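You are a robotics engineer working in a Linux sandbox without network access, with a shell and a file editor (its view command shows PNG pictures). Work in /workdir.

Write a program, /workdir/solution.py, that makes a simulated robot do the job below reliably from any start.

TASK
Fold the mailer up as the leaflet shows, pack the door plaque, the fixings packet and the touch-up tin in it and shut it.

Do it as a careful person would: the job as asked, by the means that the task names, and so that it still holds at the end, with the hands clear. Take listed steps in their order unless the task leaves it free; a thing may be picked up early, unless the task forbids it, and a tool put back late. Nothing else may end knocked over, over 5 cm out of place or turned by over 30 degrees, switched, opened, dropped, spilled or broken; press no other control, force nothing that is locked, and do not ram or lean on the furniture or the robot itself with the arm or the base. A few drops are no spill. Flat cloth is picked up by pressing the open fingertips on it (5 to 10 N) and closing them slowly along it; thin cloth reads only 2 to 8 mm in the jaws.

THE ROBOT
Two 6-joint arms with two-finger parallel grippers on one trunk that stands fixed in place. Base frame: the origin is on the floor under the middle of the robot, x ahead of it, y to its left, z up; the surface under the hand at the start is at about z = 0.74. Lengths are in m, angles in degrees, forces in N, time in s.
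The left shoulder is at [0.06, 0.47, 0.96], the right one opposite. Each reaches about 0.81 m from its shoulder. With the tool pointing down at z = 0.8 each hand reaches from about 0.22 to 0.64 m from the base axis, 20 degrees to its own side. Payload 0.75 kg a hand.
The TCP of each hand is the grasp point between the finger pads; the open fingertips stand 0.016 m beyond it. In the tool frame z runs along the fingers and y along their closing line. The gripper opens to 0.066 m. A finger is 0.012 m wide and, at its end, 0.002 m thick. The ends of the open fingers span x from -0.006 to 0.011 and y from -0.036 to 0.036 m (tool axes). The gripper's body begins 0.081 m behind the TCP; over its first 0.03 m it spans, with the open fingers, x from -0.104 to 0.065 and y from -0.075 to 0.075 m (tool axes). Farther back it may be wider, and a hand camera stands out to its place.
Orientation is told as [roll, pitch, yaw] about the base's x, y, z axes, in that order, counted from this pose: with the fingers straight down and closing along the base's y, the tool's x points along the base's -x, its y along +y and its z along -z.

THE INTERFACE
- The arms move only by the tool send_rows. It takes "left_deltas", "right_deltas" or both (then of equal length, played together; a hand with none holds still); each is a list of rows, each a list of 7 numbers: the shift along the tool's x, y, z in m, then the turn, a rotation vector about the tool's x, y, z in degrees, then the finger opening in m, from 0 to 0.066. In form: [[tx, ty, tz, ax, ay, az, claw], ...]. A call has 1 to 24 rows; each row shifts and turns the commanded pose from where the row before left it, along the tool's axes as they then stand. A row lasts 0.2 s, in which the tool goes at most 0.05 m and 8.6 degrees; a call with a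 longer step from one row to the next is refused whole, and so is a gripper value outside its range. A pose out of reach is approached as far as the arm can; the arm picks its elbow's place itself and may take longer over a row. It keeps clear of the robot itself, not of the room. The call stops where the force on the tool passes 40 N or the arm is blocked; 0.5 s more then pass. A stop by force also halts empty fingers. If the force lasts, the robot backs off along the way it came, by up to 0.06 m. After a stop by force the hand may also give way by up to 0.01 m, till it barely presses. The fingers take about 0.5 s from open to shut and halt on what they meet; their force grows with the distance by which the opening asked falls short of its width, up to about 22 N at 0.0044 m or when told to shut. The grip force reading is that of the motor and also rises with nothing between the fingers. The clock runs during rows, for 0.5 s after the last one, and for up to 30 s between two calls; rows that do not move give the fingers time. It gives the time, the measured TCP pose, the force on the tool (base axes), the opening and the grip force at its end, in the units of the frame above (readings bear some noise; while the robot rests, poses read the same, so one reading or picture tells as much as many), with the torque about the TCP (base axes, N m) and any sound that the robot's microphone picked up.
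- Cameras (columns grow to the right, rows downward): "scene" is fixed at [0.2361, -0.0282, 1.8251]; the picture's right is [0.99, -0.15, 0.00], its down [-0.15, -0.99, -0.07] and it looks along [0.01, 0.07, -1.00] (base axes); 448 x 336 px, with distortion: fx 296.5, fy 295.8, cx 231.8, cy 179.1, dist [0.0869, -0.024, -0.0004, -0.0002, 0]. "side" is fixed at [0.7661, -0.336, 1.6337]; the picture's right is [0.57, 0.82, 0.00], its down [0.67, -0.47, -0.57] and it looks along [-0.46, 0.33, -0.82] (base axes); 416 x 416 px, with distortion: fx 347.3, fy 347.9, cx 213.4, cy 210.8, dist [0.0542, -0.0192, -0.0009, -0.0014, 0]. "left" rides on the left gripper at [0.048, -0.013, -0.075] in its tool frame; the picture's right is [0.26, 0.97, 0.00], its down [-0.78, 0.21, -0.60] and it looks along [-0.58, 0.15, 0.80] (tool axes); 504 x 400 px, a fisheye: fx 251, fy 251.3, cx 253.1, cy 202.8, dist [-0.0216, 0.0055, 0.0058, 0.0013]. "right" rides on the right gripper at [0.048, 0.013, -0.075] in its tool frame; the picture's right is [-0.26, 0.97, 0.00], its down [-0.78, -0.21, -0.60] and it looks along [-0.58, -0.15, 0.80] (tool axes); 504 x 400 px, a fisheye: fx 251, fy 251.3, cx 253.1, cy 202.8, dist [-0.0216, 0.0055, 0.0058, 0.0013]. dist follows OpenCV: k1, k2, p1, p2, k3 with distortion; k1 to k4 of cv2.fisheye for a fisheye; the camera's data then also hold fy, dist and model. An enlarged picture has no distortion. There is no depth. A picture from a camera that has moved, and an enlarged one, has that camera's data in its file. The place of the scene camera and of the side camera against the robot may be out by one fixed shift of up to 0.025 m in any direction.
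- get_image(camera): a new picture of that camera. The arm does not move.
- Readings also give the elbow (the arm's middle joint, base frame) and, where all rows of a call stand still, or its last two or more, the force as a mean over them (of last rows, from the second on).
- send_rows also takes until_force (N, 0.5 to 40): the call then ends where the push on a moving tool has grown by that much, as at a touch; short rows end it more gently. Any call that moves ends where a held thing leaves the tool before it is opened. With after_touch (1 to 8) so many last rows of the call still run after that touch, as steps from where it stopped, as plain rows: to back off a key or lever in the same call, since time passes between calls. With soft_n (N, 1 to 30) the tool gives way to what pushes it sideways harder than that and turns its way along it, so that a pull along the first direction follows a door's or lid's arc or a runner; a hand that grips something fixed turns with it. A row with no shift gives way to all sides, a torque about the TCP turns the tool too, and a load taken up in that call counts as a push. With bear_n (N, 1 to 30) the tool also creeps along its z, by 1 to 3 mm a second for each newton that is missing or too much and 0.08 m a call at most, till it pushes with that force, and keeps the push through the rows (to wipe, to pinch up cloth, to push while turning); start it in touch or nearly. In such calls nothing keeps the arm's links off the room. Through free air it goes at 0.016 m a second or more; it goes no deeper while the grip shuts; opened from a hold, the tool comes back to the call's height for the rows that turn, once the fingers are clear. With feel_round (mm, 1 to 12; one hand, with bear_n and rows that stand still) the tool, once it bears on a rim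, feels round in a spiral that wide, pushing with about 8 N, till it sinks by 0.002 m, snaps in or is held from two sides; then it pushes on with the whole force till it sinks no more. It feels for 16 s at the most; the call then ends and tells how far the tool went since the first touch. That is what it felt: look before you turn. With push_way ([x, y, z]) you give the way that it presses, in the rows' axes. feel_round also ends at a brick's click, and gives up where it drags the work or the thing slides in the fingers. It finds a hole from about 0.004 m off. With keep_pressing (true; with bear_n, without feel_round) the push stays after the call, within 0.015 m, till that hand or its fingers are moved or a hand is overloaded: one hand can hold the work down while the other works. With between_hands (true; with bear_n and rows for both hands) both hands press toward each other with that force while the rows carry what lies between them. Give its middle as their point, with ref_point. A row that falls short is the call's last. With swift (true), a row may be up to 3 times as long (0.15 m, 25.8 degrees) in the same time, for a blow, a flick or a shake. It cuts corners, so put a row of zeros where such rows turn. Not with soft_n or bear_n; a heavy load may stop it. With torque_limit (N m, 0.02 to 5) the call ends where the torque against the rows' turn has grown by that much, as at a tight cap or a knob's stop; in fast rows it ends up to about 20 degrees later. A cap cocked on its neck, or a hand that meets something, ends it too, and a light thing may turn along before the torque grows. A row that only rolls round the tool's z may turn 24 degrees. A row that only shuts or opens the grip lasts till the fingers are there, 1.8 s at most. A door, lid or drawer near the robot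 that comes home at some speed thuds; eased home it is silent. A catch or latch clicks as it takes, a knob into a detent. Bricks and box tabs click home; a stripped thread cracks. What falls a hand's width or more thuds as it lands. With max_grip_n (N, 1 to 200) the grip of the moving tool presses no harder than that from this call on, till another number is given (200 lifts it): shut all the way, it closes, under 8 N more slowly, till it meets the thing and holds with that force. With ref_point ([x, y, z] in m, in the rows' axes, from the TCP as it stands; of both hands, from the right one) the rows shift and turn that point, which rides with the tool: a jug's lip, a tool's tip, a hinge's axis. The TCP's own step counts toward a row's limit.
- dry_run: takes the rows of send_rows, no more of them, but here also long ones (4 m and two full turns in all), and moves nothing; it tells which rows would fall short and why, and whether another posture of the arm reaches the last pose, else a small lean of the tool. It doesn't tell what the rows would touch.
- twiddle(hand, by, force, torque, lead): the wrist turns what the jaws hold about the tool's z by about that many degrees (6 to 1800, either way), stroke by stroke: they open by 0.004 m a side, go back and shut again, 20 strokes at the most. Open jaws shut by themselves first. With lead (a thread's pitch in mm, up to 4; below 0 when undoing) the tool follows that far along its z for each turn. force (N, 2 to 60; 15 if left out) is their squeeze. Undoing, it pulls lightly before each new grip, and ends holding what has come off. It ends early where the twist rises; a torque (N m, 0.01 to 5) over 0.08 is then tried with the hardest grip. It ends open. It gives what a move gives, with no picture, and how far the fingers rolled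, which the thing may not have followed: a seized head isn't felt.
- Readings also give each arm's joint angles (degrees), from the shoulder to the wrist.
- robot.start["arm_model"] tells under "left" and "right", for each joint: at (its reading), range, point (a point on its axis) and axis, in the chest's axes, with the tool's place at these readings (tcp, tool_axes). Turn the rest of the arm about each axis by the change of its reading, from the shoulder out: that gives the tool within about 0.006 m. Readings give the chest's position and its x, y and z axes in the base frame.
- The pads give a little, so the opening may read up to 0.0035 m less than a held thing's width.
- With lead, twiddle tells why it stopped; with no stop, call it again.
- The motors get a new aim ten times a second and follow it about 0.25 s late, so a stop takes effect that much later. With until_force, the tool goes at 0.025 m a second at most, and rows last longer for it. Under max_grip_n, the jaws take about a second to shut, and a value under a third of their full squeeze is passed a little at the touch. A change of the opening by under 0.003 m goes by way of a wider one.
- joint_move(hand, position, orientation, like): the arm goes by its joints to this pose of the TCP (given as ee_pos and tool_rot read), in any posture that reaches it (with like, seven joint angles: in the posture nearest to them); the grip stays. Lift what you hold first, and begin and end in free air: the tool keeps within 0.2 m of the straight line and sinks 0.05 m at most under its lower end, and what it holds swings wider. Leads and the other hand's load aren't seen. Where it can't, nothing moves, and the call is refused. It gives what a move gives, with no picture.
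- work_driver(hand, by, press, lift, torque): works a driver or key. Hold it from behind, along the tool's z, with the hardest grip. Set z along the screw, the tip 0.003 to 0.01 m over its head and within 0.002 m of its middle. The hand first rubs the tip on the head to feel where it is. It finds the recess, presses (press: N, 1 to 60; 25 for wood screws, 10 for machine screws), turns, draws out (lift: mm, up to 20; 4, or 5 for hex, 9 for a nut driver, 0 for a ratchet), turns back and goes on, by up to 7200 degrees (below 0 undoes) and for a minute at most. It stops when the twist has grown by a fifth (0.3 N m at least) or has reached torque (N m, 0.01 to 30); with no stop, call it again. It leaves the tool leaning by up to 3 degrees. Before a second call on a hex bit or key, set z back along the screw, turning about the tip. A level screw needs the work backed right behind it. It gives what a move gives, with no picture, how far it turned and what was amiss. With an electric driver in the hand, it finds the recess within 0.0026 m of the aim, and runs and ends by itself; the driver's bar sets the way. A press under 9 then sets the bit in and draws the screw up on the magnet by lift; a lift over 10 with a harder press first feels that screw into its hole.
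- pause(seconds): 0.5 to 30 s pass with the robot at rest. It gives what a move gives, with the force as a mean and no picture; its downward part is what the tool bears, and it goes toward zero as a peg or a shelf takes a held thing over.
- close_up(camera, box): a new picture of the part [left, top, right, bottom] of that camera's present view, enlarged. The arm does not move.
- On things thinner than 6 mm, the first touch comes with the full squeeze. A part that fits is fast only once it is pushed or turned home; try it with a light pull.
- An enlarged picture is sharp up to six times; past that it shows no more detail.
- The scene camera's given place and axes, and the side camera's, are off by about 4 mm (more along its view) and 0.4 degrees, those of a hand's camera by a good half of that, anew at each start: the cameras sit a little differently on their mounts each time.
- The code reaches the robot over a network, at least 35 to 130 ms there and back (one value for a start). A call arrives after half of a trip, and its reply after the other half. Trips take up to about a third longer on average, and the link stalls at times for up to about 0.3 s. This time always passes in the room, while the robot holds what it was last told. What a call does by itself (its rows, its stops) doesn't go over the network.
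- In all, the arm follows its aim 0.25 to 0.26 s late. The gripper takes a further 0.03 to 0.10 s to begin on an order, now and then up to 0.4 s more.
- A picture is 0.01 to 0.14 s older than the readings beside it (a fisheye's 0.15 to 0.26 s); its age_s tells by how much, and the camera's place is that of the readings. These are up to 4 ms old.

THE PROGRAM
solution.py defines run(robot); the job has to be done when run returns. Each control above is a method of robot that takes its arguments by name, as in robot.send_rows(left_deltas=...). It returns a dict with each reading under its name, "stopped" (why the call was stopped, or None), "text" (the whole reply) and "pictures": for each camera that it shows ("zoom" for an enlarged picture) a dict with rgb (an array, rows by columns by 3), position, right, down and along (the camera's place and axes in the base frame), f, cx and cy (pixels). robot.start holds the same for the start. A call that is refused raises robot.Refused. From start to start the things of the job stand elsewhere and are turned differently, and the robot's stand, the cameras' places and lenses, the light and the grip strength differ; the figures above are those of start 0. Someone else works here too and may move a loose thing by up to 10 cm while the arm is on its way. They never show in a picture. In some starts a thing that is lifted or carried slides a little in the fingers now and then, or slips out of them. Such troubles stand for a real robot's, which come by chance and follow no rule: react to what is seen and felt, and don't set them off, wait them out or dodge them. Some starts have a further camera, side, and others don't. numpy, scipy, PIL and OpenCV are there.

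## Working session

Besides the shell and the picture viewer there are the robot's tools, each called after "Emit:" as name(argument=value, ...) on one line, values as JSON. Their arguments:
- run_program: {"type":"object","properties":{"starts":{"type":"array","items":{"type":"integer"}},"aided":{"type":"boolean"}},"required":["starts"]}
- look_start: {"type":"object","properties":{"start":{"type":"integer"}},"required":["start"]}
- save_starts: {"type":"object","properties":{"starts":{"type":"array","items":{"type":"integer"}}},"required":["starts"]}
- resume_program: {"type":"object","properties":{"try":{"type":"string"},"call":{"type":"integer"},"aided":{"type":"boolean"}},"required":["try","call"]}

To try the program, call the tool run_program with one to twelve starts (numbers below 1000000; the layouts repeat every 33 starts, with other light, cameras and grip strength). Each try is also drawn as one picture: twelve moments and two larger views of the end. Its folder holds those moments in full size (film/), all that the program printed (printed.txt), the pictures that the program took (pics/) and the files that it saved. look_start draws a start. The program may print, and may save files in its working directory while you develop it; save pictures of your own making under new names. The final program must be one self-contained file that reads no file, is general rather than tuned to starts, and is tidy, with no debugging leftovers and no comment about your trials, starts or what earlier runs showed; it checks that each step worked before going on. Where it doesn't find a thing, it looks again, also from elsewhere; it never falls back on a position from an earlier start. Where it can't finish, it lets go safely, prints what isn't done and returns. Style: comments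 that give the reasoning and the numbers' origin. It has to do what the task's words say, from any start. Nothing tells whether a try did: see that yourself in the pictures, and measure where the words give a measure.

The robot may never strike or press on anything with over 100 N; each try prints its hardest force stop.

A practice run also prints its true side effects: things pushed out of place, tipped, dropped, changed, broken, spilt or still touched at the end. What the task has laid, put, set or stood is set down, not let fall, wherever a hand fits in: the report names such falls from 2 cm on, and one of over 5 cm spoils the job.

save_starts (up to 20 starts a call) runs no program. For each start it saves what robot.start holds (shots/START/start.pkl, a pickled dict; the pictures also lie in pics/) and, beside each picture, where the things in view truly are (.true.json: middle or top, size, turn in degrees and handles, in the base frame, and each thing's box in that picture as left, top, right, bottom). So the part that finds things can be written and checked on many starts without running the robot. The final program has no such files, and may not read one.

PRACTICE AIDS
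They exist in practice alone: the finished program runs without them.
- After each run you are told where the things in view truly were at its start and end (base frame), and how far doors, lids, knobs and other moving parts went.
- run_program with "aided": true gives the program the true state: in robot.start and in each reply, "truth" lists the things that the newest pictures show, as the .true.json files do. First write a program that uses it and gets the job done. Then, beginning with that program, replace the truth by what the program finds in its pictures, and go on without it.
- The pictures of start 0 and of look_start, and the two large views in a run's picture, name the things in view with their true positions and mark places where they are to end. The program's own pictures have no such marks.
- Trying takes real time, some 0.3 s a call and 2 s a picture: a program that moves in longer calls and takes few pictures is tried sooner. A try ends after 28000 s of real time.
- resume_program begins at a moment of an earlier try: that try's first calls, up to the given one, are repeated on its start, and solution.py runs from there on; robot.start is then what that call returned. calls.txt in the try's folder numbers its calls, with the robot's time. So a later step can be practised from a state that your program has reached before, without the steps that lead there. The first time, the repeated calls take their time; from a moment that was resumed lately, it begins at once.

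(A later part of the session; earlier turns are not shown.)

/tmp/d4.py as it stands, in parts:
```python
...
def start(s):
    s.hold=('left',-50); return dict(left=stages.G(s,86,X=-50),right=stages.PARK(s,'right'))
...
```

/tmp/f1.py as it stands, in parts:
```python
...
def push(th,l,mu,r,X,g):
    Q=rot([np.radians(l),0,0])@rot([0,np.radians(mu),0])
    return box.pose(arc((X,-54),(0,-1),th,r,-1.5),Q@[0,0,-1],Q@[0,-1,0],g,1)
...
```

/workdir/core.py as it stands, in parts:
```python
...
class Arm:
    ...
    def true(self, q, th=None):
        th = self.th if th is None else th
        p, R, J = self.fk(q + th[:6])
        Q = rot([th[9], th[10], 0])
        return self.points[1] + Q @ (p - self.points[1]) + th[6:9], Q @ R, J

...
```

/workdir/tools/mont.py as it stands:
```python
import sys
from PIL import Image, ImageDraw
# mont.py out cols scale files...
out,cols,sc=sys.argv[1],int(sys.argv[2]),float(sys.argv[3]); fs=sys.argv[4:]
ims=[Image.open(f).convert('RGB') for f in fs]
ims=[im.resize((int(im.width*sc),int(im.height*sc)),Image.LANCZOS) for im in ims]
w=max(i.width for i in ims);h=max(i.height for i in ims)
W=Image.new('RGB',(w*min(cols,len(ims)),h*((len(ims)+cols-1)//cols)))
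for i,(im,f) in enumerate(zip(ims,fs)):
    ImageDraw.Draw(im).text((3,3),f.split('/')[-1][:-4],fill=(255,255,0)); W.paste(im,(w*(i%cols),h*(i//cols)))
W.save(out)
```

```bash
cd /workdir; ls; ls shots/0 shots/0/pics start0/pics; ls runs | tail -5; ls runs/096*; cat shots/0/pics/000_scene.true.json | head -c 1500; nproc; free -m
```

```text
__pycache__
cache
chk.py
core.py
dev.py
dry.py
har.py
lib0.py
old_stages.py
pics
runs
shots
solution.py
stages.py
start0
tools
view
vis.py
vis2.py
shots/0:
pics
start.pkl

shots/0/pics:
000_left.json
000_left.png
000_left.true.json
000_right.json
000_right.png
000_right.true.json
000_scene.json
000_scene.png
000_scene.true.json
000_side.json
000_side.png
000_side.true.json

start0/pics:
000_left.json
000_left.png
000_right.json
000_right.png
000_scene.json
000_scene.png
000_side.json
000_side.png
092_start27
093_start27
094_start27
095_start27
096_start27
calls.txt
ck_tuck2.pkl
ck_tuck3.pkl
film.png
printed.txt
solution.py
{"time_s": 0.0, "things": [{"name": "mailer", "centre": [0.3, 0.076, 0.741], "size": [0.186, 0.108, 0.003], "yaw": -76.0, "tilt": 0, "foot_top_z": [0.74, 0.743], "box": [223, 141, 270, 198]}, {"name": "door plaque", "centre": [0.421, 0.374, 0.748], "size": [0.11, 0.055, 0.016], "yaw": 89.0, "tilt": 0, "foot_top_z": [0.74, 0.756]}, {"name": "mailer inside", "top": [0.304, 0.077, 0.743], "size": [0.142, 0.081], "yaw": -76.0}, {"name": "fixings packet", "centre": [0.468, -0.234, 0.748], "size": [0.065, 0.04, 0.016], "yaw": -146.0, "tilt": 0, "foot_top_z": [0.74, 0.756], "box": [295, 237, 317, 258]}, {"name": "touch-up tin", "centre": [0.256, -0.315, 0.748], "size": [0.046, 0.046, 0.016], "yaw": 53.0, "tilt": 0, "foot_top_z": [0.74, 0.756], "box": [249, 274, 257, 286]}, {"name": "mailer left back ear", "centre": [0.356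, 0.207, 0.741], "handles": [[0.348, 0.223, 0.741]], "moves": "turns", "axis": [0.97, 0.24, 0.0], "pivot": [0.363, 0.184, 0.741], "now": 0.0, "shut_open": [90.0, 0.0], "box": [247, 125, 266, 141]}, {"name": "mailer left lid wing", "centre": [0.441, 0.22, 0.741], "handles": [[0.446, 0.245, 0.741]], "moves": "turns", "axis": [0.97, 0.24, 0.0], "pivot": [0.445, 0.196, 0.741], "now": 0.0, "shut_open": [90.0, 0.0], "box": [267, 122, 292, 137]}, {"name": "mailer left outer wall", "centre": [0.27, 0.198, 0.741], "moves": "turns", "axis": [0.97, 0.24, 0.0], "pivot": [0.278, 0.166, 0.741], "now": -0.0, "shut_open": [90.0, 0.0], "box": [216, 124, 250, 151]}, {"name": "mailer 2
               total        used        free      shared  buff/cache   available
Mem:            3984         341        3376          13         487        3642
Swap:              0           0           0
```

```bash
cd /workdir; sed -n 340,353p stages.py; cat runs/096*/printed.txt; sed -n 90,136p chk.py; python3 tools/mont.py /workdir/view/m.png 4 0.9 shots/{1,2,3,4,5,6,7,8,9,10,11,12}/pics/000_scene.png
```

```text
    B=s.B; fix(s); p=lambda tag:st(s,tag,KW); l0,b=angs(s)['lid'],angs(s)['back']; A=lambda *a,**k:WP(s,h,*a,b=b,**k); mv=lambda W,**k:B.move(**{h:W},**k); n='wing'+h[0].upper()
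    q=A(l0,0,30); B.travel(**{h:[s.box.pose((SG[h]*190,0,140),*ori(45,90-SG[h]*85,0)),(q[0]+s.box.R@[SG[h]*.07,0,.01],*q[1:3])]}); mv([q,A(l0,0,12)],free=True); p('behind'); ex(s,n)
    mv([A(l0+d,o,load=.7) for o,d in((0,2),(10,5),(20,8),(30,10),(40,11),(50,11),(60,10),(70,9),(78,8))]+[None]*4); see(s); p('bent')
    mv([A(l0+7,55),A(l0+5,35,5),A(l0+5,30,40)]); ex(s,**{n:40,'lid':l0+6}); see(s); p('rest'); fix(s)
def wingR(s): wing(s,'right')
def wingL(s): wing(s,'left')
def hold(s,h,Y=-6):
    B=s.B; fix(s); P=lambda *a,**k:SP(s,h,*a,**k)
    B.travel(**{h:[s.box.pose((SG[h]*190,-20,130),*ori(30,90-SG[h]*130,0),.03),P(.03,z=100,Y=-45)]}); B.move(**{h:[P(.03,Y=Y),P(.016,Y=Y),P(0,Y=Y),None,None,P(0,12,Y=Y)]}); st(s,'holds')
def unhold(s,h):
    P=lambda *a,**k:SP(s,h,*a,**k); y=s.box.tip(s.B.arm[h])[1] if not getattr(s,'dry',0) else -6; s.B.move(**{h:[P(0,0,Y=y),P(.025,Y=y),None,P(.025,z=100,Y=-45)]}); see(s); st(s,'free'); fix(s)
def holdR(s): hold(s,'right')
def unholdL(s): unhold(s,'left')
def unholdR(s): unhold(s,'right')
ready[0,1,0] 393s L[23,8,205]F[-13,-10,0] R[29,67,56]F[0,-1,-8] M[0,0,1]+0 t0 back=84.7 front=84.7 lid=16.3 tuck=44.7 wingL=91 wingR=92.4
45[-4,2,-4] 395s L[20,-48,135]F[4,2,7] R[29,67,57]F[0,1,-8] M[-1,-1,1]+0 t0 back=84.7 front=84.7 lid=41.2 tuck=79.4 wingL=91 wingR=92.4
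(52, 84, 22)[-4,5,-3] 396s L[20,-47,110]F[2,1,8] R[29,67,58]F[-2,3,-6] M[-2,1,1]+0 t0 back=84.7 front=84.7 lid=49.2 tuck=92.9 wingL=91 wingR=92.4
(58, 97, 28)[0,2,1] 398s L[24,-46,96]F[3,0,8] R[28,68,58]F[-2,3,-7] M[0,4,1]+1 t0 back=84.7 front=84.7 lid=54.5 tuck=97.2 wingL=91 wingR=92.4
(65, 99, 31)[0,1,1] 399s L[24,-48,81]F[0,0,6] R[28,68,59]F[-2,4,-7] M[0,4,1]+1 t0 back=84.7 front=84.7 lid=62.1 tuck=97.2 wingL=91 wingR=92.4
(71, 98, 33)[0,1,1] 400s L[24,-50,70]F[3,0,5] R[28,68,59]F[-1,4,-6] M[0,4,2]+1 t0 back=84.7 front=84.7 lid=65.1 tuck=97.9 wingL=91 wingR=92.4
== tuck2 call 255
on lid 402s L[22,-52,68]F[-11,-8,8] R[28,68,60]F[-1,5,-6] M[0,5,1]+1 t0 back=84.5 front=84.5 lid=82.1 tuck=91.1 wingL=90.9 wingR=92.4
pressed 404s L[20,-55,81]F[-15,-9,21] R[32,77,52]F[8,-15,5] M[-2,-1,1]+1 t0 back=84.4 front=84.3 lid=98.1 tuck=80.6 wingR=92.4
free 412s L[25,-60,165]F[0,0,-8] R[164,99,108]F[-6,15,-7] M[-1,-4,1]+0 t0 back=84.4 front=84.3 lid=98.1 tuck=80.6 wingR=92.4
later 442s L[27,-59,175]F[4,3,-2] R[165,99,113]F[-2,3,-3] M[-1,-4,1]+0 t0 back=84.4 front=84.3 lid=98.1 tuck=80.6 wingR=92.4
== tuck3 call 269
        for k,d in paneldist(P[far],ang).items():
            if k not in skip: m[k]=min(m.get(k,99),((d-(0 if True else 2))*w[far]).min())
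    for O in others: m['hand']=min(m.get('hand',99),O.query(P)[0].min()-8)
    return m,P
def jm(h,pose):
    q=solve(h,*pose[:2]); a=ARMS[h]
    if q is None: return {'ik':-99},None
    d=np.degrees(q); lim=np.degrees(a.limits)
    J=a.fk(q)[2]; M=np.linalg.solve(J@J.T+1e-4*np.eye(6),J)[3:]; fr=max(np.linalg.norm(M@[0,3,e*3.2,0,0,0]) for e in(1,-1))
    return {'force':(30-fr)*1.5,'shoulder':(66-d[1])*2,'elbow':d[2]-35,'wrist':min(d[4]-10,120-d[4])*2,'roll':165-abs(d[5]),'fore':150-abs(d[3])},d
def best(box,h,tip,angs,g=0,finger=0,others=(),skip=(),leans=range(0,65,10),azs=range(0,360,15),rolls=range(0,360,30),top=4,cond=None):
    out=[]; trees=[cKDTree(O) for O in others]
    for l in leans:
        for az in (azs if l else list(azs)[:1]):
            for r in rolls:
                z,y=ori(l,az,r)
                if cond and not cond(z,y): continue
                pose=box.pose(tip,z,y,g,finger); W=handpts(h,*pose[:3])
                if W[2*len(FING):,2].min()<TABLE+.005 or np.maximum(W[:,0]-.205,W[:,2]-.845).min()<0: continue
                m,P=margins(box,h,pose,angs,trees,skip); out.append([min(m.values()),l,az,r,m,pose])
    out.sort(key=lambda o:-o[0]); res=[]
    for o in out:
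        if len(res)>=top and o[0]<res[top-1][0]: break
        j,q=jm(h,o[5]); o[4].update(j); o[0]=min(o[4].values()); res.append(o+[q]); res.sort(key=lambda o:-o[0])
    for o in res[:top]: print(f'  {h} {tip} lean {o[1]} az {o[2]} roll {o[3]}:',' '.join(f'{k}={v:.0f}' for k,v in sorted(o[4].items(),key=lambda kv:kv[1])[:4]),None if o[6] is None else o[6].round().astype(int).tolist())
    return res
def pts(box,h,pose): return (handpts(h,*pose[:3])-box.o)@box.R*1000
def report(box,h,pose,angs,tag='',others=(),skip=()):
    m,P=margins(box,h,pose,angs,[cKDTree(O) for O in others],skip); j,q=jm(h,pose); m.update(j)
    print(tag,h,' '.join(f'{k}={v:.0f}' for k,v in sorted(m.items(),key=lambda kv:kv[1])[:5]),None if q is None else q.round().astype(int).tolist()); return P

def search(box,h,tip,angs,g=0,finger=0,others=(),skip=(),lean=(0,80),az=(-180,180),roll=(0,360),n=500,top=2,tag=''):
    """random search, then local refinement; tip may be a function of a vector in [0,1]^2"""
    rs=np.random.RandomState(0); trees=[cKDTree(O) for O in others]; lo,hi=np.array([lean,az,roll,(0,1),(0,1)],float).T; T=tip if callable(tip) else lambda u:tip
    def f(x,floor=-1e9):
        pose=box.pose(T(x[3:]),*ori(*x[:3]),g,finger); m,P=margins(box,h,pose,angs,trees,skip); q=None
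        if min(m.values())>floor: j,q=jm(h,pose); m.update(j)
        v=np.array(list(m.values()),float); return v.min()+.05*np.minimum(v,15).mean(),x,m,q
    C=[]
    for i in range(n): C.append(f(lo+(hi-lo)*rs.rand(5),0 if i>20 else -1e9)); 
    C=sorted([c for c in C if c[3] is not None],key=lambda c:-c[0])[:top+2]; R=[]
    for c in C:
        for i in range(90):
            d=f(np.clip(c[1]+rs.randn(5)*[5,8,12,.25,.25]*(1-i/110),lo,hi),c[0]-1)
            if d[3] is not None and d[0]>c[0]: c=d
        R.append(c)
    for v,x,m,q in sorted(R,key=lambda c:-c[0])[:top]: print(f'{tag} {h} {np.round(T(x[3:])).astype(int).tolist()} ori{tuple(np.round(x[:3]).astype(int).tolist())}:',' '.join(f'{k}={v:.0f}' for k,v in sorted(m.items(),key=lambda kv:kv[1])[:4]),q.round().astype(int).tolist(),flush=True)
```

View /workdir/runs/096_start27/film.png

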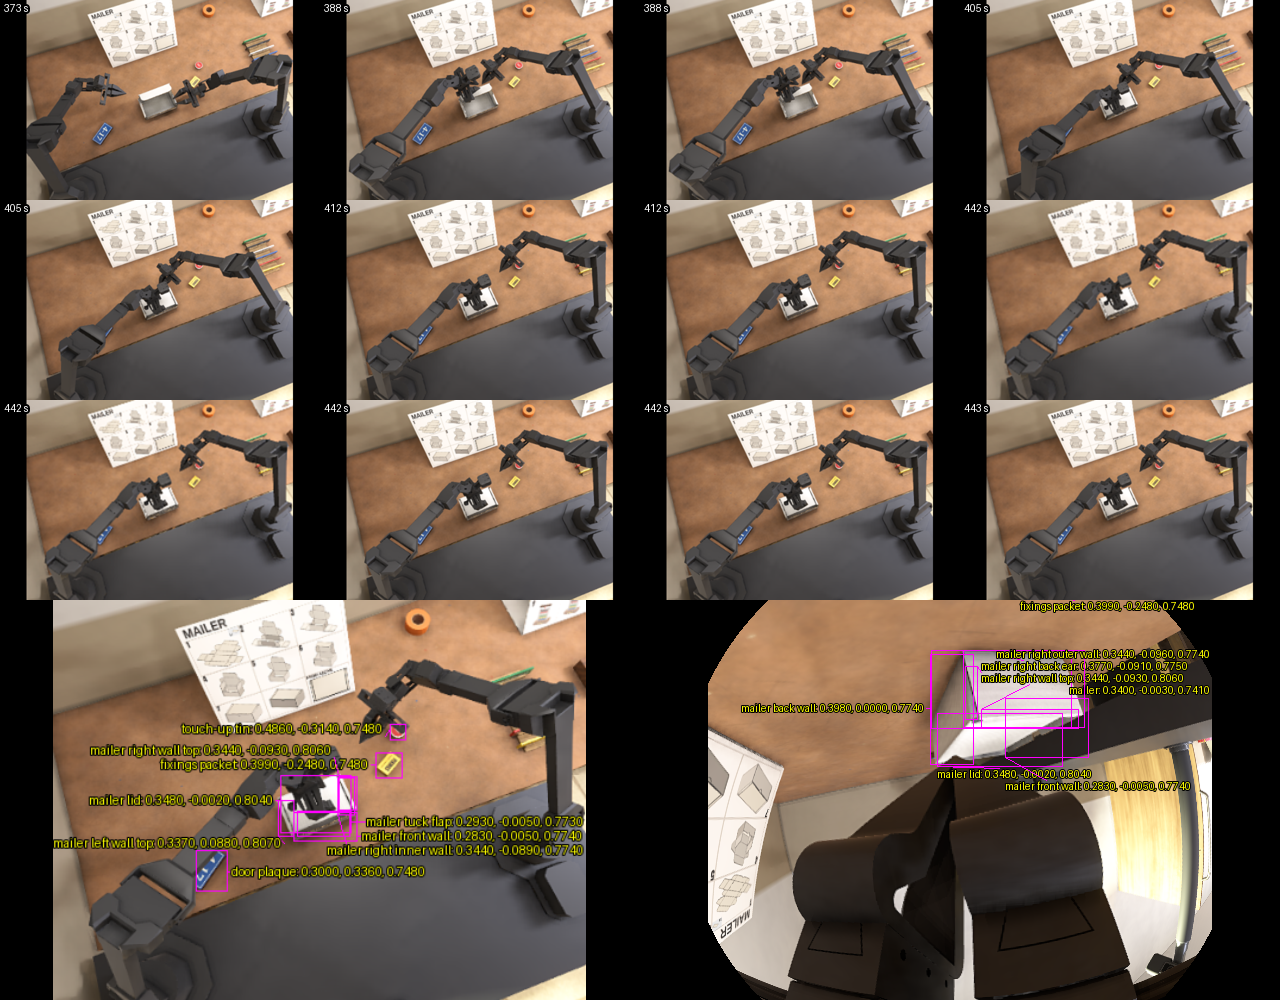

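View /workdir/view/m.png

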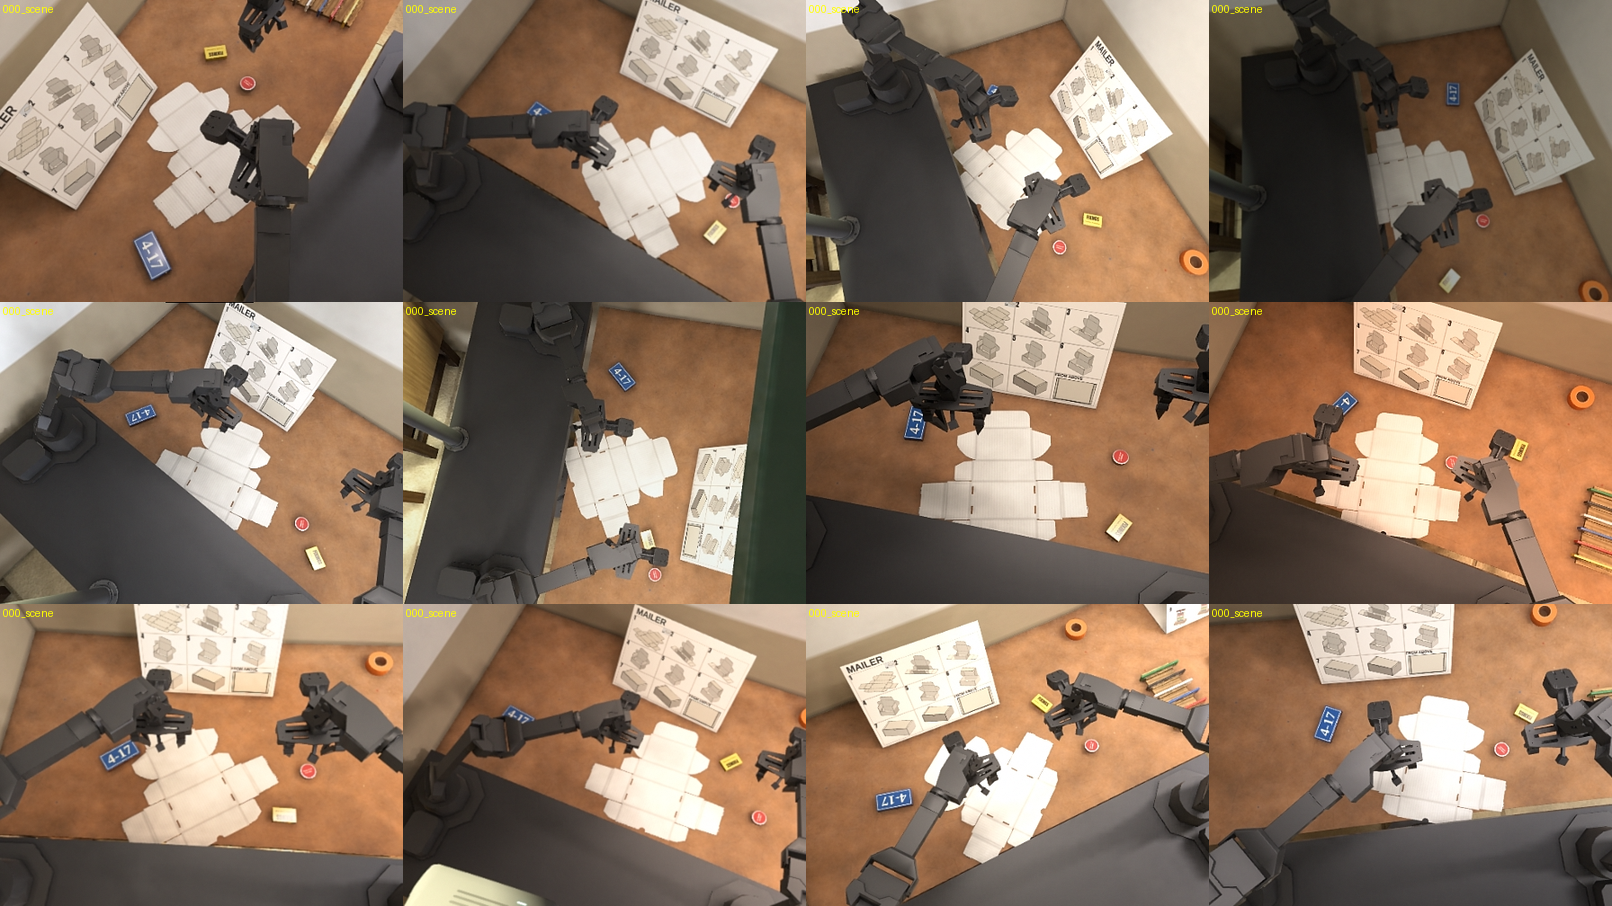

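```bash
mkdir -p /workdir/src && cd /workdir/src && cat > p1_base.py <<'EOF'
"""Fold the mailer as its leaflet shows, pack the three things in it and shut it.

Card springs back, so each crease is bent beyond its final angle while the other hand holds the
mailer. Between the steps a model of the mailer (its place and hinge angles) is fitted to the
pictures; this aims the next step and tells whether the last one worked.

The mailer's frame is in mm: X to the right, Y from the front wall toward the lid, z up, with the
origin under the middle of the floor. The base frame is in m. Angles are in degrees unless they
belong to a joint, a rotation vector or a yaw.
"""
from collections import namedtuple

import cv2
import numpy as np
from scipy.optimize import least_squares
from scipy.spatial.transform import Rotation

HANDS = ("left", "right")
SIDE = {"left": -1, "right": 1}             # sign of X on each hand's side of the mailer
TABLE = 0.74
MAX_OPEN = 0.066
R_DOWN = np.diag([-1.0, 1.0, -1.0])         # tool axes at roll = pitch = yaw = 0
TIP = np.array([0.003, 0.0, 0.0163])        # middle of the shut fingers' end, in the tool frame
EX, EY, EZ = np.eye(3)

# A waypoint: TCP, tool axes, opening (None keeps it) and the force that the fingertips shall give.
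Way = namedtuple("Way", "p R grip push", defaults=(None, np.zeros(3)))


class Trouble(Exception):
    """A step did not work."""


# ---------------------------------------------------------------------------------- geometry

def rot(v):
    return cv2.Rodrigues(np.asarray(v, float))[0]


def turn(axis, degrees):
    return rot(axis * np.radians(degrees))


def rotvec(R):
    return Rotation.from_matrix(R).as_rotvec()


def unit(v):
    return np.asarray(v, float) / np.linalg.norm(v)


def cos(degrees):
    return np.cos(np.radians(degrees))


def sin(degrees):
    return np.sin(np.radians(degrees))


def frame(z, y):
    """Tool axes with the fingers along z, closing as nearly along y as they can."""
    z = unit(z)
    y = unit(np.asarray(y, float) - z * np.dot(y, z))
    return np.stack([np.cross(y, z), y, z], 1)


def project(cam, points):
    """Pixels of points in the base frame."""
    d = np.atleast_2d(points) - cam["position"]
    x, y, z = d @ cam["right"], d @ cam["down"], d @ cam["along"]
    if cam.get("model") == "fisheye":
        r = np.hypot(x, y) + 1e-12
        a = np.minimum(np.arctan2(r, z), 1.5)
        scale = a * (1 + a * a * np.polyval(cam["dist"][::-1], a * a)) / r
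        u, v = x * scale, y * scale
    else:
        u, v = x / np.maximum(z, 1e-3), y / np.maximum(z, 1e-3)
        if cam.get("model") == "radial":
            k1, k2, p1, p2, k3 = cam["dist"]
            r2 = np.minimum(u * u + v * v, 1.5)
            s = 1 + k1 * r2 + k2 * r2**2 + k3 * r2**3
            u, v = (u * s + 2 * p1 * u * v + p2 * (r2 + 2 * u * u),
                    v * s + p1 * (r2 + 2 * v * v) + 2 * p2 * u * v)
    return np.stack([cam["f"] * u + cam["cx"], cam.get("fy", cam["f"]) * v + cam["cy"]], 1)


def carried(cam, R, t):
    """The camera after the rigid motion x -> R x + t."""
    return dict(cam, position=R @ cam["position"] + t, **{k: R @ cam[k] for k in ("right", "down", "along")})


def nudged(cam, x, about=None):
    """The camera turned by x[:3] about a point (its own place, if none) and shifted by x[3:]."""
    about = cam["position"] if about is None else about
    R = rot(x[:3])
    return carried(cam, R, about - R @ about + x[3:])


class Place:
    """A frame that lies on the table; its own coordinates are in mm."""

    def __init__(self, x, y, yaw):
        self.xyr = np.array([x, y, yaw], float)
        self.origin, self.yaw, self.R = np.array([x, y, TABLE]), yaw, rot([0, 0, yaw])

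    def point(self, local):
        return self.origin + np.asarray(local, float) @ self.R.T / 1000

    def local(self, point):
        return (point - self.origin) @ self.R * 1000

    def world(self, w):
        return w and Way(self.point(w.p), self.R @ w.R, w.grip, self.R @ w.push)

    def own(self, w):
        return Way(self.local(w.p), self.R.T @ w.R, w.grip, self.R.T @ w.push)

    def path(self, goal, step):
        """Places from here to the goal; a point 0.15 m off the origin goes about `step` each time."""
        d = goal.xyr - self.xyr
        n = 1 + int(max(np.hypot(*d[:2]), 0.15 * abs(d[2])) / step)
        return [Place(*(self.xyr + d * (i + 1) / n)) for i in range(n)]

    def near(self, other, distance, degrees):
        d = other.xyr - self.xyr
        return np.hypot(*d[:2]) < distance and abs(d[2]) < np.radians(degrees)


# -------------------------------------------------------------------------------------- arms

JOINTS = [0, 1, 3, 4, 5, 6]                 # the third of the seven readings is no real joint
# Measured on the joints: how far each trails its aim when last driven down or up (friction and
# sag), and its stiffness in N m per radian, which turns a wanted force into an offset of the aim.
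LAG = np.radians([[-0.15, -1.85, -0.3, -0.1, -0.3, -0.3], [0.15, 0.25, 0.65, 0.3, 0.1, 0.1]])
STIFFNESS = np.array([140.0, 170, 250, 70, 100, 30])


class Arm:
    """One arm: where it truly is, and which rows bring it to a wanted pose."""

    # Spread of the errors in `self.errors`: six joint zeros, shift (3) and tilt (2) of the arm's
    # foot, turn (3) and shift (3) of the camera on its mount.
    SPREAD = np.r_[0.03, 0.02, 0.02, 0.07, 0.07, 0.05, [0.005] * 3, [0.002] * 2, [0.003] * 3, [0.0025] * 3]

    def __init__(self, name, start):
        model = start["arm_model"][name]
        chest, axes = np.array(start["chest position"]), np.array(start["chest axes"]).T
        self.name = name
        self.at = np.radians(model["at"])[JOINTS]
        self.limits = np.radians(model["range"])[JOINTS]
        self.axes = [axes @ unit(model["axis"][j]) for j in JOINTS]
        self.points = [chest + axes @ model["point"][j] for j in JOINTS]
        self.tcp = chest + axes @ model["tcp"]
        self.tool = Rotation.from_matrix(axes @ np.array(model["tool_axes"]).T).as_matrix()
        self.errors = np.zeros(len(self.SPREAD))
        self.lag = LAG.copy()
        self.read(start)
        self.resync()
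        self.grip = min(self.opening, MAX_OPEN)

    def nominal(self, q):
        """TCP, tool axes and Jacobian as the robot itself reckons them."""
        R, t, axes, points = np.eye(3), np.zeros(3), [], []
        for axis, point, angle in zip(self.axes, self.points, q - self.at):
            axis, point = R @ axis, R @ point + t
            Q = rot(axis * angle)
            R, t = Q @ R, Q @ (t - point) + point
            axes.append(axis)
            points.append(point)
        p = R @ self.tcp + t
        return p, R @ self.tool, np.vstack([np.transpose(axes), np.cross(axes, p - np.array(points)).T])

    def actual(self, q, errors=None):
        """The same with the arm's errors taken into account."""
        e = self.errors if errors is None else errors
        p, R, J = self.nominal(q + e[:6])
        Q = rot([e[9], e[10], 0])
        return self.points[1] + Q @ (p - self.points[1]) + e[6:9], Q @ R, J

    def solve(self, p, R, q, model=None):
        """Joint angles near q for a pose, or None."""
        for _ in range(40):
            p1, R1, J = (model or self.actual)(q)
            e = np.r_[rotvec(R @ R1.T), p - p1]
            if np.abs(e).max() < 1e-5:
                return q
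            dq = np.linalg.solve(J.T @ J + 1e-6 * np.eye(6), J.T @ e)
            q = q + dq * min(1, 0.3 / np.abs(dq).max())
        return None

    def posture(self, p, R):
        """Joint angles for a pose with the wrist bent the usual way, wherever the arm is now."""
        for wrist in ([0, 0], [0.8, -0.5], [-0.8, -0.5]):
            q = self.solve(p, R, self.at + [0, 0.3, 0, *wrist, 0])
            if q is not None:
                if np.sin(q[4]) < 0:
                    q = q + [0, 0, 0, np.pi, -2 * q[4], np.pi]
                return (q + np.pi) % (2 * np.pi) - np.pi
        return None

    def allows(self, q, margin=0.0):
        return q is not None and np.all(q > self.limits[:, 0] + margin) and np.all(q < self.limits[:, 1] - margin)

    def read(self, reply):
        R = Rotation.from_euler("xyz", reply[self.name + "_tool_rot"], degrees=True).as_matrix() @ R_DOWN
        self.reading = (np.array(reply[self.name + "_ee_pos"]), R)
        self.opening = reply[self.name + "_opening"]
        # The pose is told more finely than the joint angles, so these are refined from it.
        q = np.radians(reply[self.name + "_joint angles"])[JOINTS]
        fine = self.solve(*self.reading, q, self.nominal)
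        self.q = fine if fine is not None and np.abs(fine - q).max() < 0.01 else q

    def resync(self):
        """After a stop the robot goes on from the measured pose."""
        self.aim, self.goal_q = self.reading, self.q.copy()
        self.sense, self.bend, self.push = np.zeros(6), np.zeros(6), np.zeros(3)

    @property
    def pose(self):
        return Way(*self.actual(self.q)[:2], self.opening)

    @property
    def goal(self):
        return Way(*self.actual(self.goal_q)[:2], self.grip, self.push)

    def mounted(self, cam):
        """The data of a picture just taken, in the tool's frame."""
        p, R = self.reading
        return carried(cam, R.T, -R.T @ p)

    def camera(self, mounted, q=None, errors=None):
        """Where the hand's camera truly is."""
        e = self.errors if errors is None else errors
        p, R, _ = self.actual(self.q if q is None else q, e)
        return carried(nudged(mounted, e[11:]), R, p)

    def row(self, q, grip, push):
        """The row that brings the joints to q: it aims past q by their lag and by the push."""
        _, R, J = self.nominal(q)
        bend = J.T @ np.r_[np.cross(R @ TIP, push), push] / STIFFNESS
        self.sense = np.clip(self.sense + (q + bend - self.goal_q - self.bend) / np.radians(0.15), -1, 1)
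        self.goal_q, self.grip, self.push, self.bend = q, grip, push, bend
        lag = self.lag[0] + (self.lag[1] - self.lag[0]) * (self.sense + 1) / 2
        lag[1] *= np.hypot(*(self.aim[0] - self.points[1])[:2]) / 0.5      # the shoulder's grows with the reach
        (p0, R0), self.aim = self.aim, self.nominal(q + bend + lag)[:2]
        return np.r_[R0.T @ (self.aim[0] - p0), np.degrees(rotvec(R0.T @ self.aim[1])), grip]

    def learn(self, joints, gain):
        """Correct the lag of these joints by what they have just missed in free air."""
        for j in np.flatnonzero(joints & (np.abs(self.sense) > 0.99)):
            self.lag[int(self.sense[j] > 0), j] += gain * np.clip(self.goal_q[j] - self.q[j], -0.015, 0.015)
        self.lag = np.clip(self.lag, LAG - 0.025, LAG + 0.025)
        self.lag[1] = np.maximum(self.lag[1], self.lag[0] + 0.4 * (LAG[1] - LAG[0]))


class Body:
    """Moves both arms along waypoints in the base frame. A waypoint None waits for one row."""

    def __init__(self, robot):
        self.robot = robot
        self.arm = {h: Arm(h, robot.start) for h in HANDS}
        self.clicks = 0

    def take(self, reply):
        for arm in self.arm.values():
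            arm.read(reply)
        self.clicks += sum(line.count("click") for line in reply["text"].split("\n") if "heard" in line)
        return reply

    def pause(self, seconds):
        self.take(self.robot.pause(seconds=seconds))

    def move(self, ways, step=0.025, free=False):
        """Go in straight lines; the hands pass their n-th waypoints together."""
        now = {h: self.arm[h].goal for h in ways}
        q = {h: self.arm[h].goal_q for h in ways}
        plan = {h: [] for h in ways}
        for i in range(max(map(len, ways.values()))):
            to = {h: (w[i] if i < len(w) else None) or now[h] for h, w in ways.items()}
            spin = {h: rotvec(now[h].R.T @ to[h].R) for h in ways}
            # At most `step`, 6.5 degrees and 3 N a row.
            n = int(np.ceil(max(max(1, np.linalg.norm(to[h].p - now[h].p) / step, np.degrees(np.linalg.norm(spin[h])) / 6.5,
                                    np.linalg.norm(to[h].push - now[h].push) / 3) for h in ways) - 1e-3))
            for h in ways:
                a, b = now[h], to[h]
                now[h] = b = b._replace(grip=a.grip if b.grip is None else min(b.grip, MAX_OPEN))
                for t in np.arange(1, n + 1) / n:
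                    q[h] = self.arm[h].solve(a.p + (b.p - a.p) * t, a.R @ rot(spin[h] * t), q[h])
                    if not self.arm[h].allows(q[h]):
                        raise Trouble(f"the {h} hand cannot reach {np.round(b.p, 3)}")
                    plan[h].append((q[h], b.grip, a.push + (b.push - a.push) * t))
        self.send(plan, free)

    def travel(self, ways):
        """Go evenly in the joints through free air, so that the wrist unwinds on the way."""
        now = {h: (self.arm[h].goal_q, self.arm[h].grip) for h in ways}
        plan = {h: [] for h in ways}
        for i in range(max(map(len, ways.values()))):
            to = dict(now)
            for h, w in ways.items():
                if i < len(w) and w[i]:
                    q = self.arm[h].posture(w[i].p, w[i].R)
                    if not self.arm[h].allows(q):
                        raise Trouble(f"the {h} hand cannot reach {np.round(w[i].p, 3)}")
                    to[h] = (q, now[h][1] if w[i].grip is None else w[i].grip)
            n = 1 + int(max(np.max(np.degrees(np.abs(to[h][0] - now[h][0])) / [4, 4, 5, 8, 7, 8]) for h in ways))
            for h in ways:
                plan[h] += [(now[h][0] + (to[h][0] - now[h][0]) * (k + 1) / n, to[h][1], np.zeros(3)) for k in range(n)]
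            now = to
        self.send(plan)

    def send(self, plan, free=False, eased=0):
        """Play a plan: for each hand a list of (joint angles, opening, push)."""
        before = {h: self.arm[h].q for h in plan}
        rows, owner = {h: [] for h in plan}, []
        for i, steps in enumerate(zip(*plan.values())):
            new = [self.arm[h].row(*s) for h, s in zip(plan, steps)]
            # A change of lag or push can lengthen a row beyond 0.05 m or 8.6 degrees; split it then.
            n = 1 + int(max(max(np.linalg.norm(d[:3]) / 0.048, np.linalg.norm(d[3:6]) / 8.4) for d in new))
            owner += [i] * n
            for h, d in zip(plan, new):
                rows[h] += [np.r_[d[:3] @ rot(np.radians(d[3:6]) * k / n) / n, d[3:6] / n, d[6]].tolist() for k in range(n)]
        for k in range(0, len(owner), 24):
            reply = self.take(self.robot.send_rows(**{h + "_deltas": rows[h][k:k + 24] for h in rows}))
            if reply["stopped"] or "out of reach" in reply["text"]:
                return self.go_on(plan, owner[k:], reply, eased)
        if free:
            for h, steps in plan.items():
                last = steps[-1][0] - (steps[-2][0] if len(steps) > 1 else before[h])
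                self.arm[h].learn((np.abs(self.arm[h].q - before[h]) > np.radians(0.3)) & (np.abs(last) > np.radians(0.1)), 0.4)

    def go_on(self, plan, owner, reply, eased):
        """Finish a plan that was stopped for a harmless reason, or raise Trouble."""
        held = {h: (a.goal_q, a.grip, a.push) for h, a in self.arm.items()}
        for arm in self.arm.values():
            arm.resync()
        why = reply["stopped"] or "out of reach"
        if "stopped in row " not in reply["text"]:
            raise Trouble(why)
        first = owner[int(reply["text"].split("stopped in row ")[1].split()[0]) - 1]
        count = len(next(iter(plan.values())))
        rest = {h: plan[h][first:] if h in plan else [held[h]] * (count - first) for h in HANDS}
        # Card that springs out of the fingers ends the call too; the steps' own checks judge that.
        if "left the tool" in reply["text"]:
            return self.send(rest, eased=eased)
        # The force reading holds the joints' friction, so a wanted push alone can trip the 40 N stop.
        if eased < 2 and max(np.linalg.norm(steps[0][2]) for steps in rest.values()) > 8:
            return self.send({h: [(q, g, 0.75 * f) for q, g, f in steps] for h, steps in rest.items()}, eased=eased + 1)
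        raise Trouble(why)

    def error(self, hand):
        return self.arm[hand].pose.p - self.arm[hand].goal.p

    def settle(self, *hands):
        """In free air, bring the hands to within 0.8 mm of their goals."""
        for _ in range(3):
            late = [self.arm[h] for h in hands if np.linalg.norm(self.error(h)) > 0.0008]
            if not late:
                return
            for arm in late:
                e = arm.goal_q - arm.q
                off = np.abs(e) > np.radians([0.05, 0.05, 0.08, 0.15, 0.12, 0.3])
                arm.learn(off & (e * arm.sense > 0), 0.9)
                arm.sense = np.where(off, np.sign(e), arm.sense)
            self.send({arm.name: [(arm.goal_q, arm.grip, arm.push)] * 2 for arm in late})
EOF
cd /workdir; grep -h ">>" runs/*/printed.txt | sed 's/>> [0-9.]* //' | sed 's/[0-9.-]\+/N/g' | sort | uniq -c | sort -rn | head -20 | cut -c1-330; python3 - <<'EOF'
import pickle,json
s=pickle.load(open('/workdir/shots/5/start.pkl','rb')); print(s.keys()); print({k:v for k,v in s['pictures']['left'].items() if k!='rgb'})
t=json.load(open('/workdir/shots/5/pics/000_scene.true.json')); print([x['name'] for x in t['things']])
EOF
grep -h "th \[" runs/*/printed.txt | tail -8; head -5 runs/096*/calls.txt | cut -c1-200
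```

```text
     31    ['stops so far: N, the hardest at N N']
     16    ["right hand out of reach, approached as far as the arm can: row N (row N: the arm would meet the robot's body; short by N m and N degrees)"]
     12    ['stopped in row N (left hand): the force on the tool passed its limit at N N (the readings are from after the stop); the commanded pose is now the measured one']
     11    ['stopped in row N (right hand): the force on the tool passed its limit at N N (the readings are from after the stop); the commanded pose is now the measured one']
      7    ['stopped in row N (left hand): the held thing left the tool; the commanded pose is now the measured one']
      5    ['heard: click, click']
      4    ["right hand out of reach, approached as far as the arm can: row N (row N: the arm can't take that pose from this posture; short by N m and N degrees)"]
      3    ['stopped in row N (right hand): the held thing left the tool; the commanded pose is now the measured one']
      2    ['stops so far: N, the hardest at N N', 'stopped in row N (left hand): the force on the tool passed its limit at N N (the readings are from after the stop); the commanded pose is now the measured one']
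      2    ['stopped in row N (right hand): the force on the tool passed its limit at N N (the readings are from after the stop) (hand on the other arm); the commanded pose is now the measured one']
      1    ['stops so far: N, the hardest at N N', 'stopped in row N (right hand): the force on the tool passed its limit at N N (the readings are from after the stop); the commanded pose is now the measured one']
      1    ['stopped in row N (right hand): the arm was blocked; the commanded pose is now the measured one']
      1    ["stopped in row N (right hand): the arm was blocked (arm near the robot's body); the commanded pose is now the measured one"]
dict_keys(['stopped', 'text', 'time', 'left_ee_pos', 'left_tool_rot', 'left_wrist_force', 'left_torque', 'left_opening', 'left_gripper_force', 'left_joint angles', 'left_elbow', 'right_ee_pos', 'right_tool_rot', 'right_wrist_force', 'right_torque', 'right_opening', 'right_gripper_force', 'right_joint angles', 'right_elbow', 'chest position', 'chest axes', 'pictures', 'arm_model'])
{'position': array([0.3033, 0.0454, 1.0977]), 'right': array([-0.2534,  0.9673,  0.014 ]), 'down': array([0.7816, 0.1962, 0.5921]), 'along': array([ 0.57  ,  0.161 , -0.8057]), 'f': 251.0, 'cx': 253.1, 'cy': 202.8, 'fy': 251.3, 'dist': array([-0.0216,  0.0055,  0.0058,  0.0013]), 'model': 'fisheye', 'age_s': 0.236}
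['mailer', 'door plaque', 'mailer inside', 'fixings packet', 'touch-up tin', 'mailer left back ear', 'mailer back wall', 'mailer left lid wing', 'mailer lid', 'mailer left outer wall', 'mailer right inner wall', 'mailer left wall top', 'mailer tuck flap', 'mailer left inner wall', 'mailer right back ear', 'mailer right lid wing']
left mount q 1.0 res [1.83 2.04 1.79 1.52 1.34 2.21] th [ 1.12  0.1   0.29 -5.72  0.66 -2.65] [  0.48 -10.24  -0.94] [ 0.24 -0.22 -0.19 -0.02 -0.2 ] [-0.46 -0.95  2.16]
right mount q 0.9423076923076923 res [2.16 1.64 0.95 1.33 1.97 0.94] th [-0.19 -0.16  0.2   1.39 -0.13  0.82] [ 1.8  -0.46 -0.19] [-0.14 -0.14 -0.12  0.04  0.12] [2.19 1.42 0.25]
1 1.5 s send_rows
2 4.2 s send_rows
3 5.2 s send_rows
4 6.7 s send_rows
5 9.0 s send_rows
```

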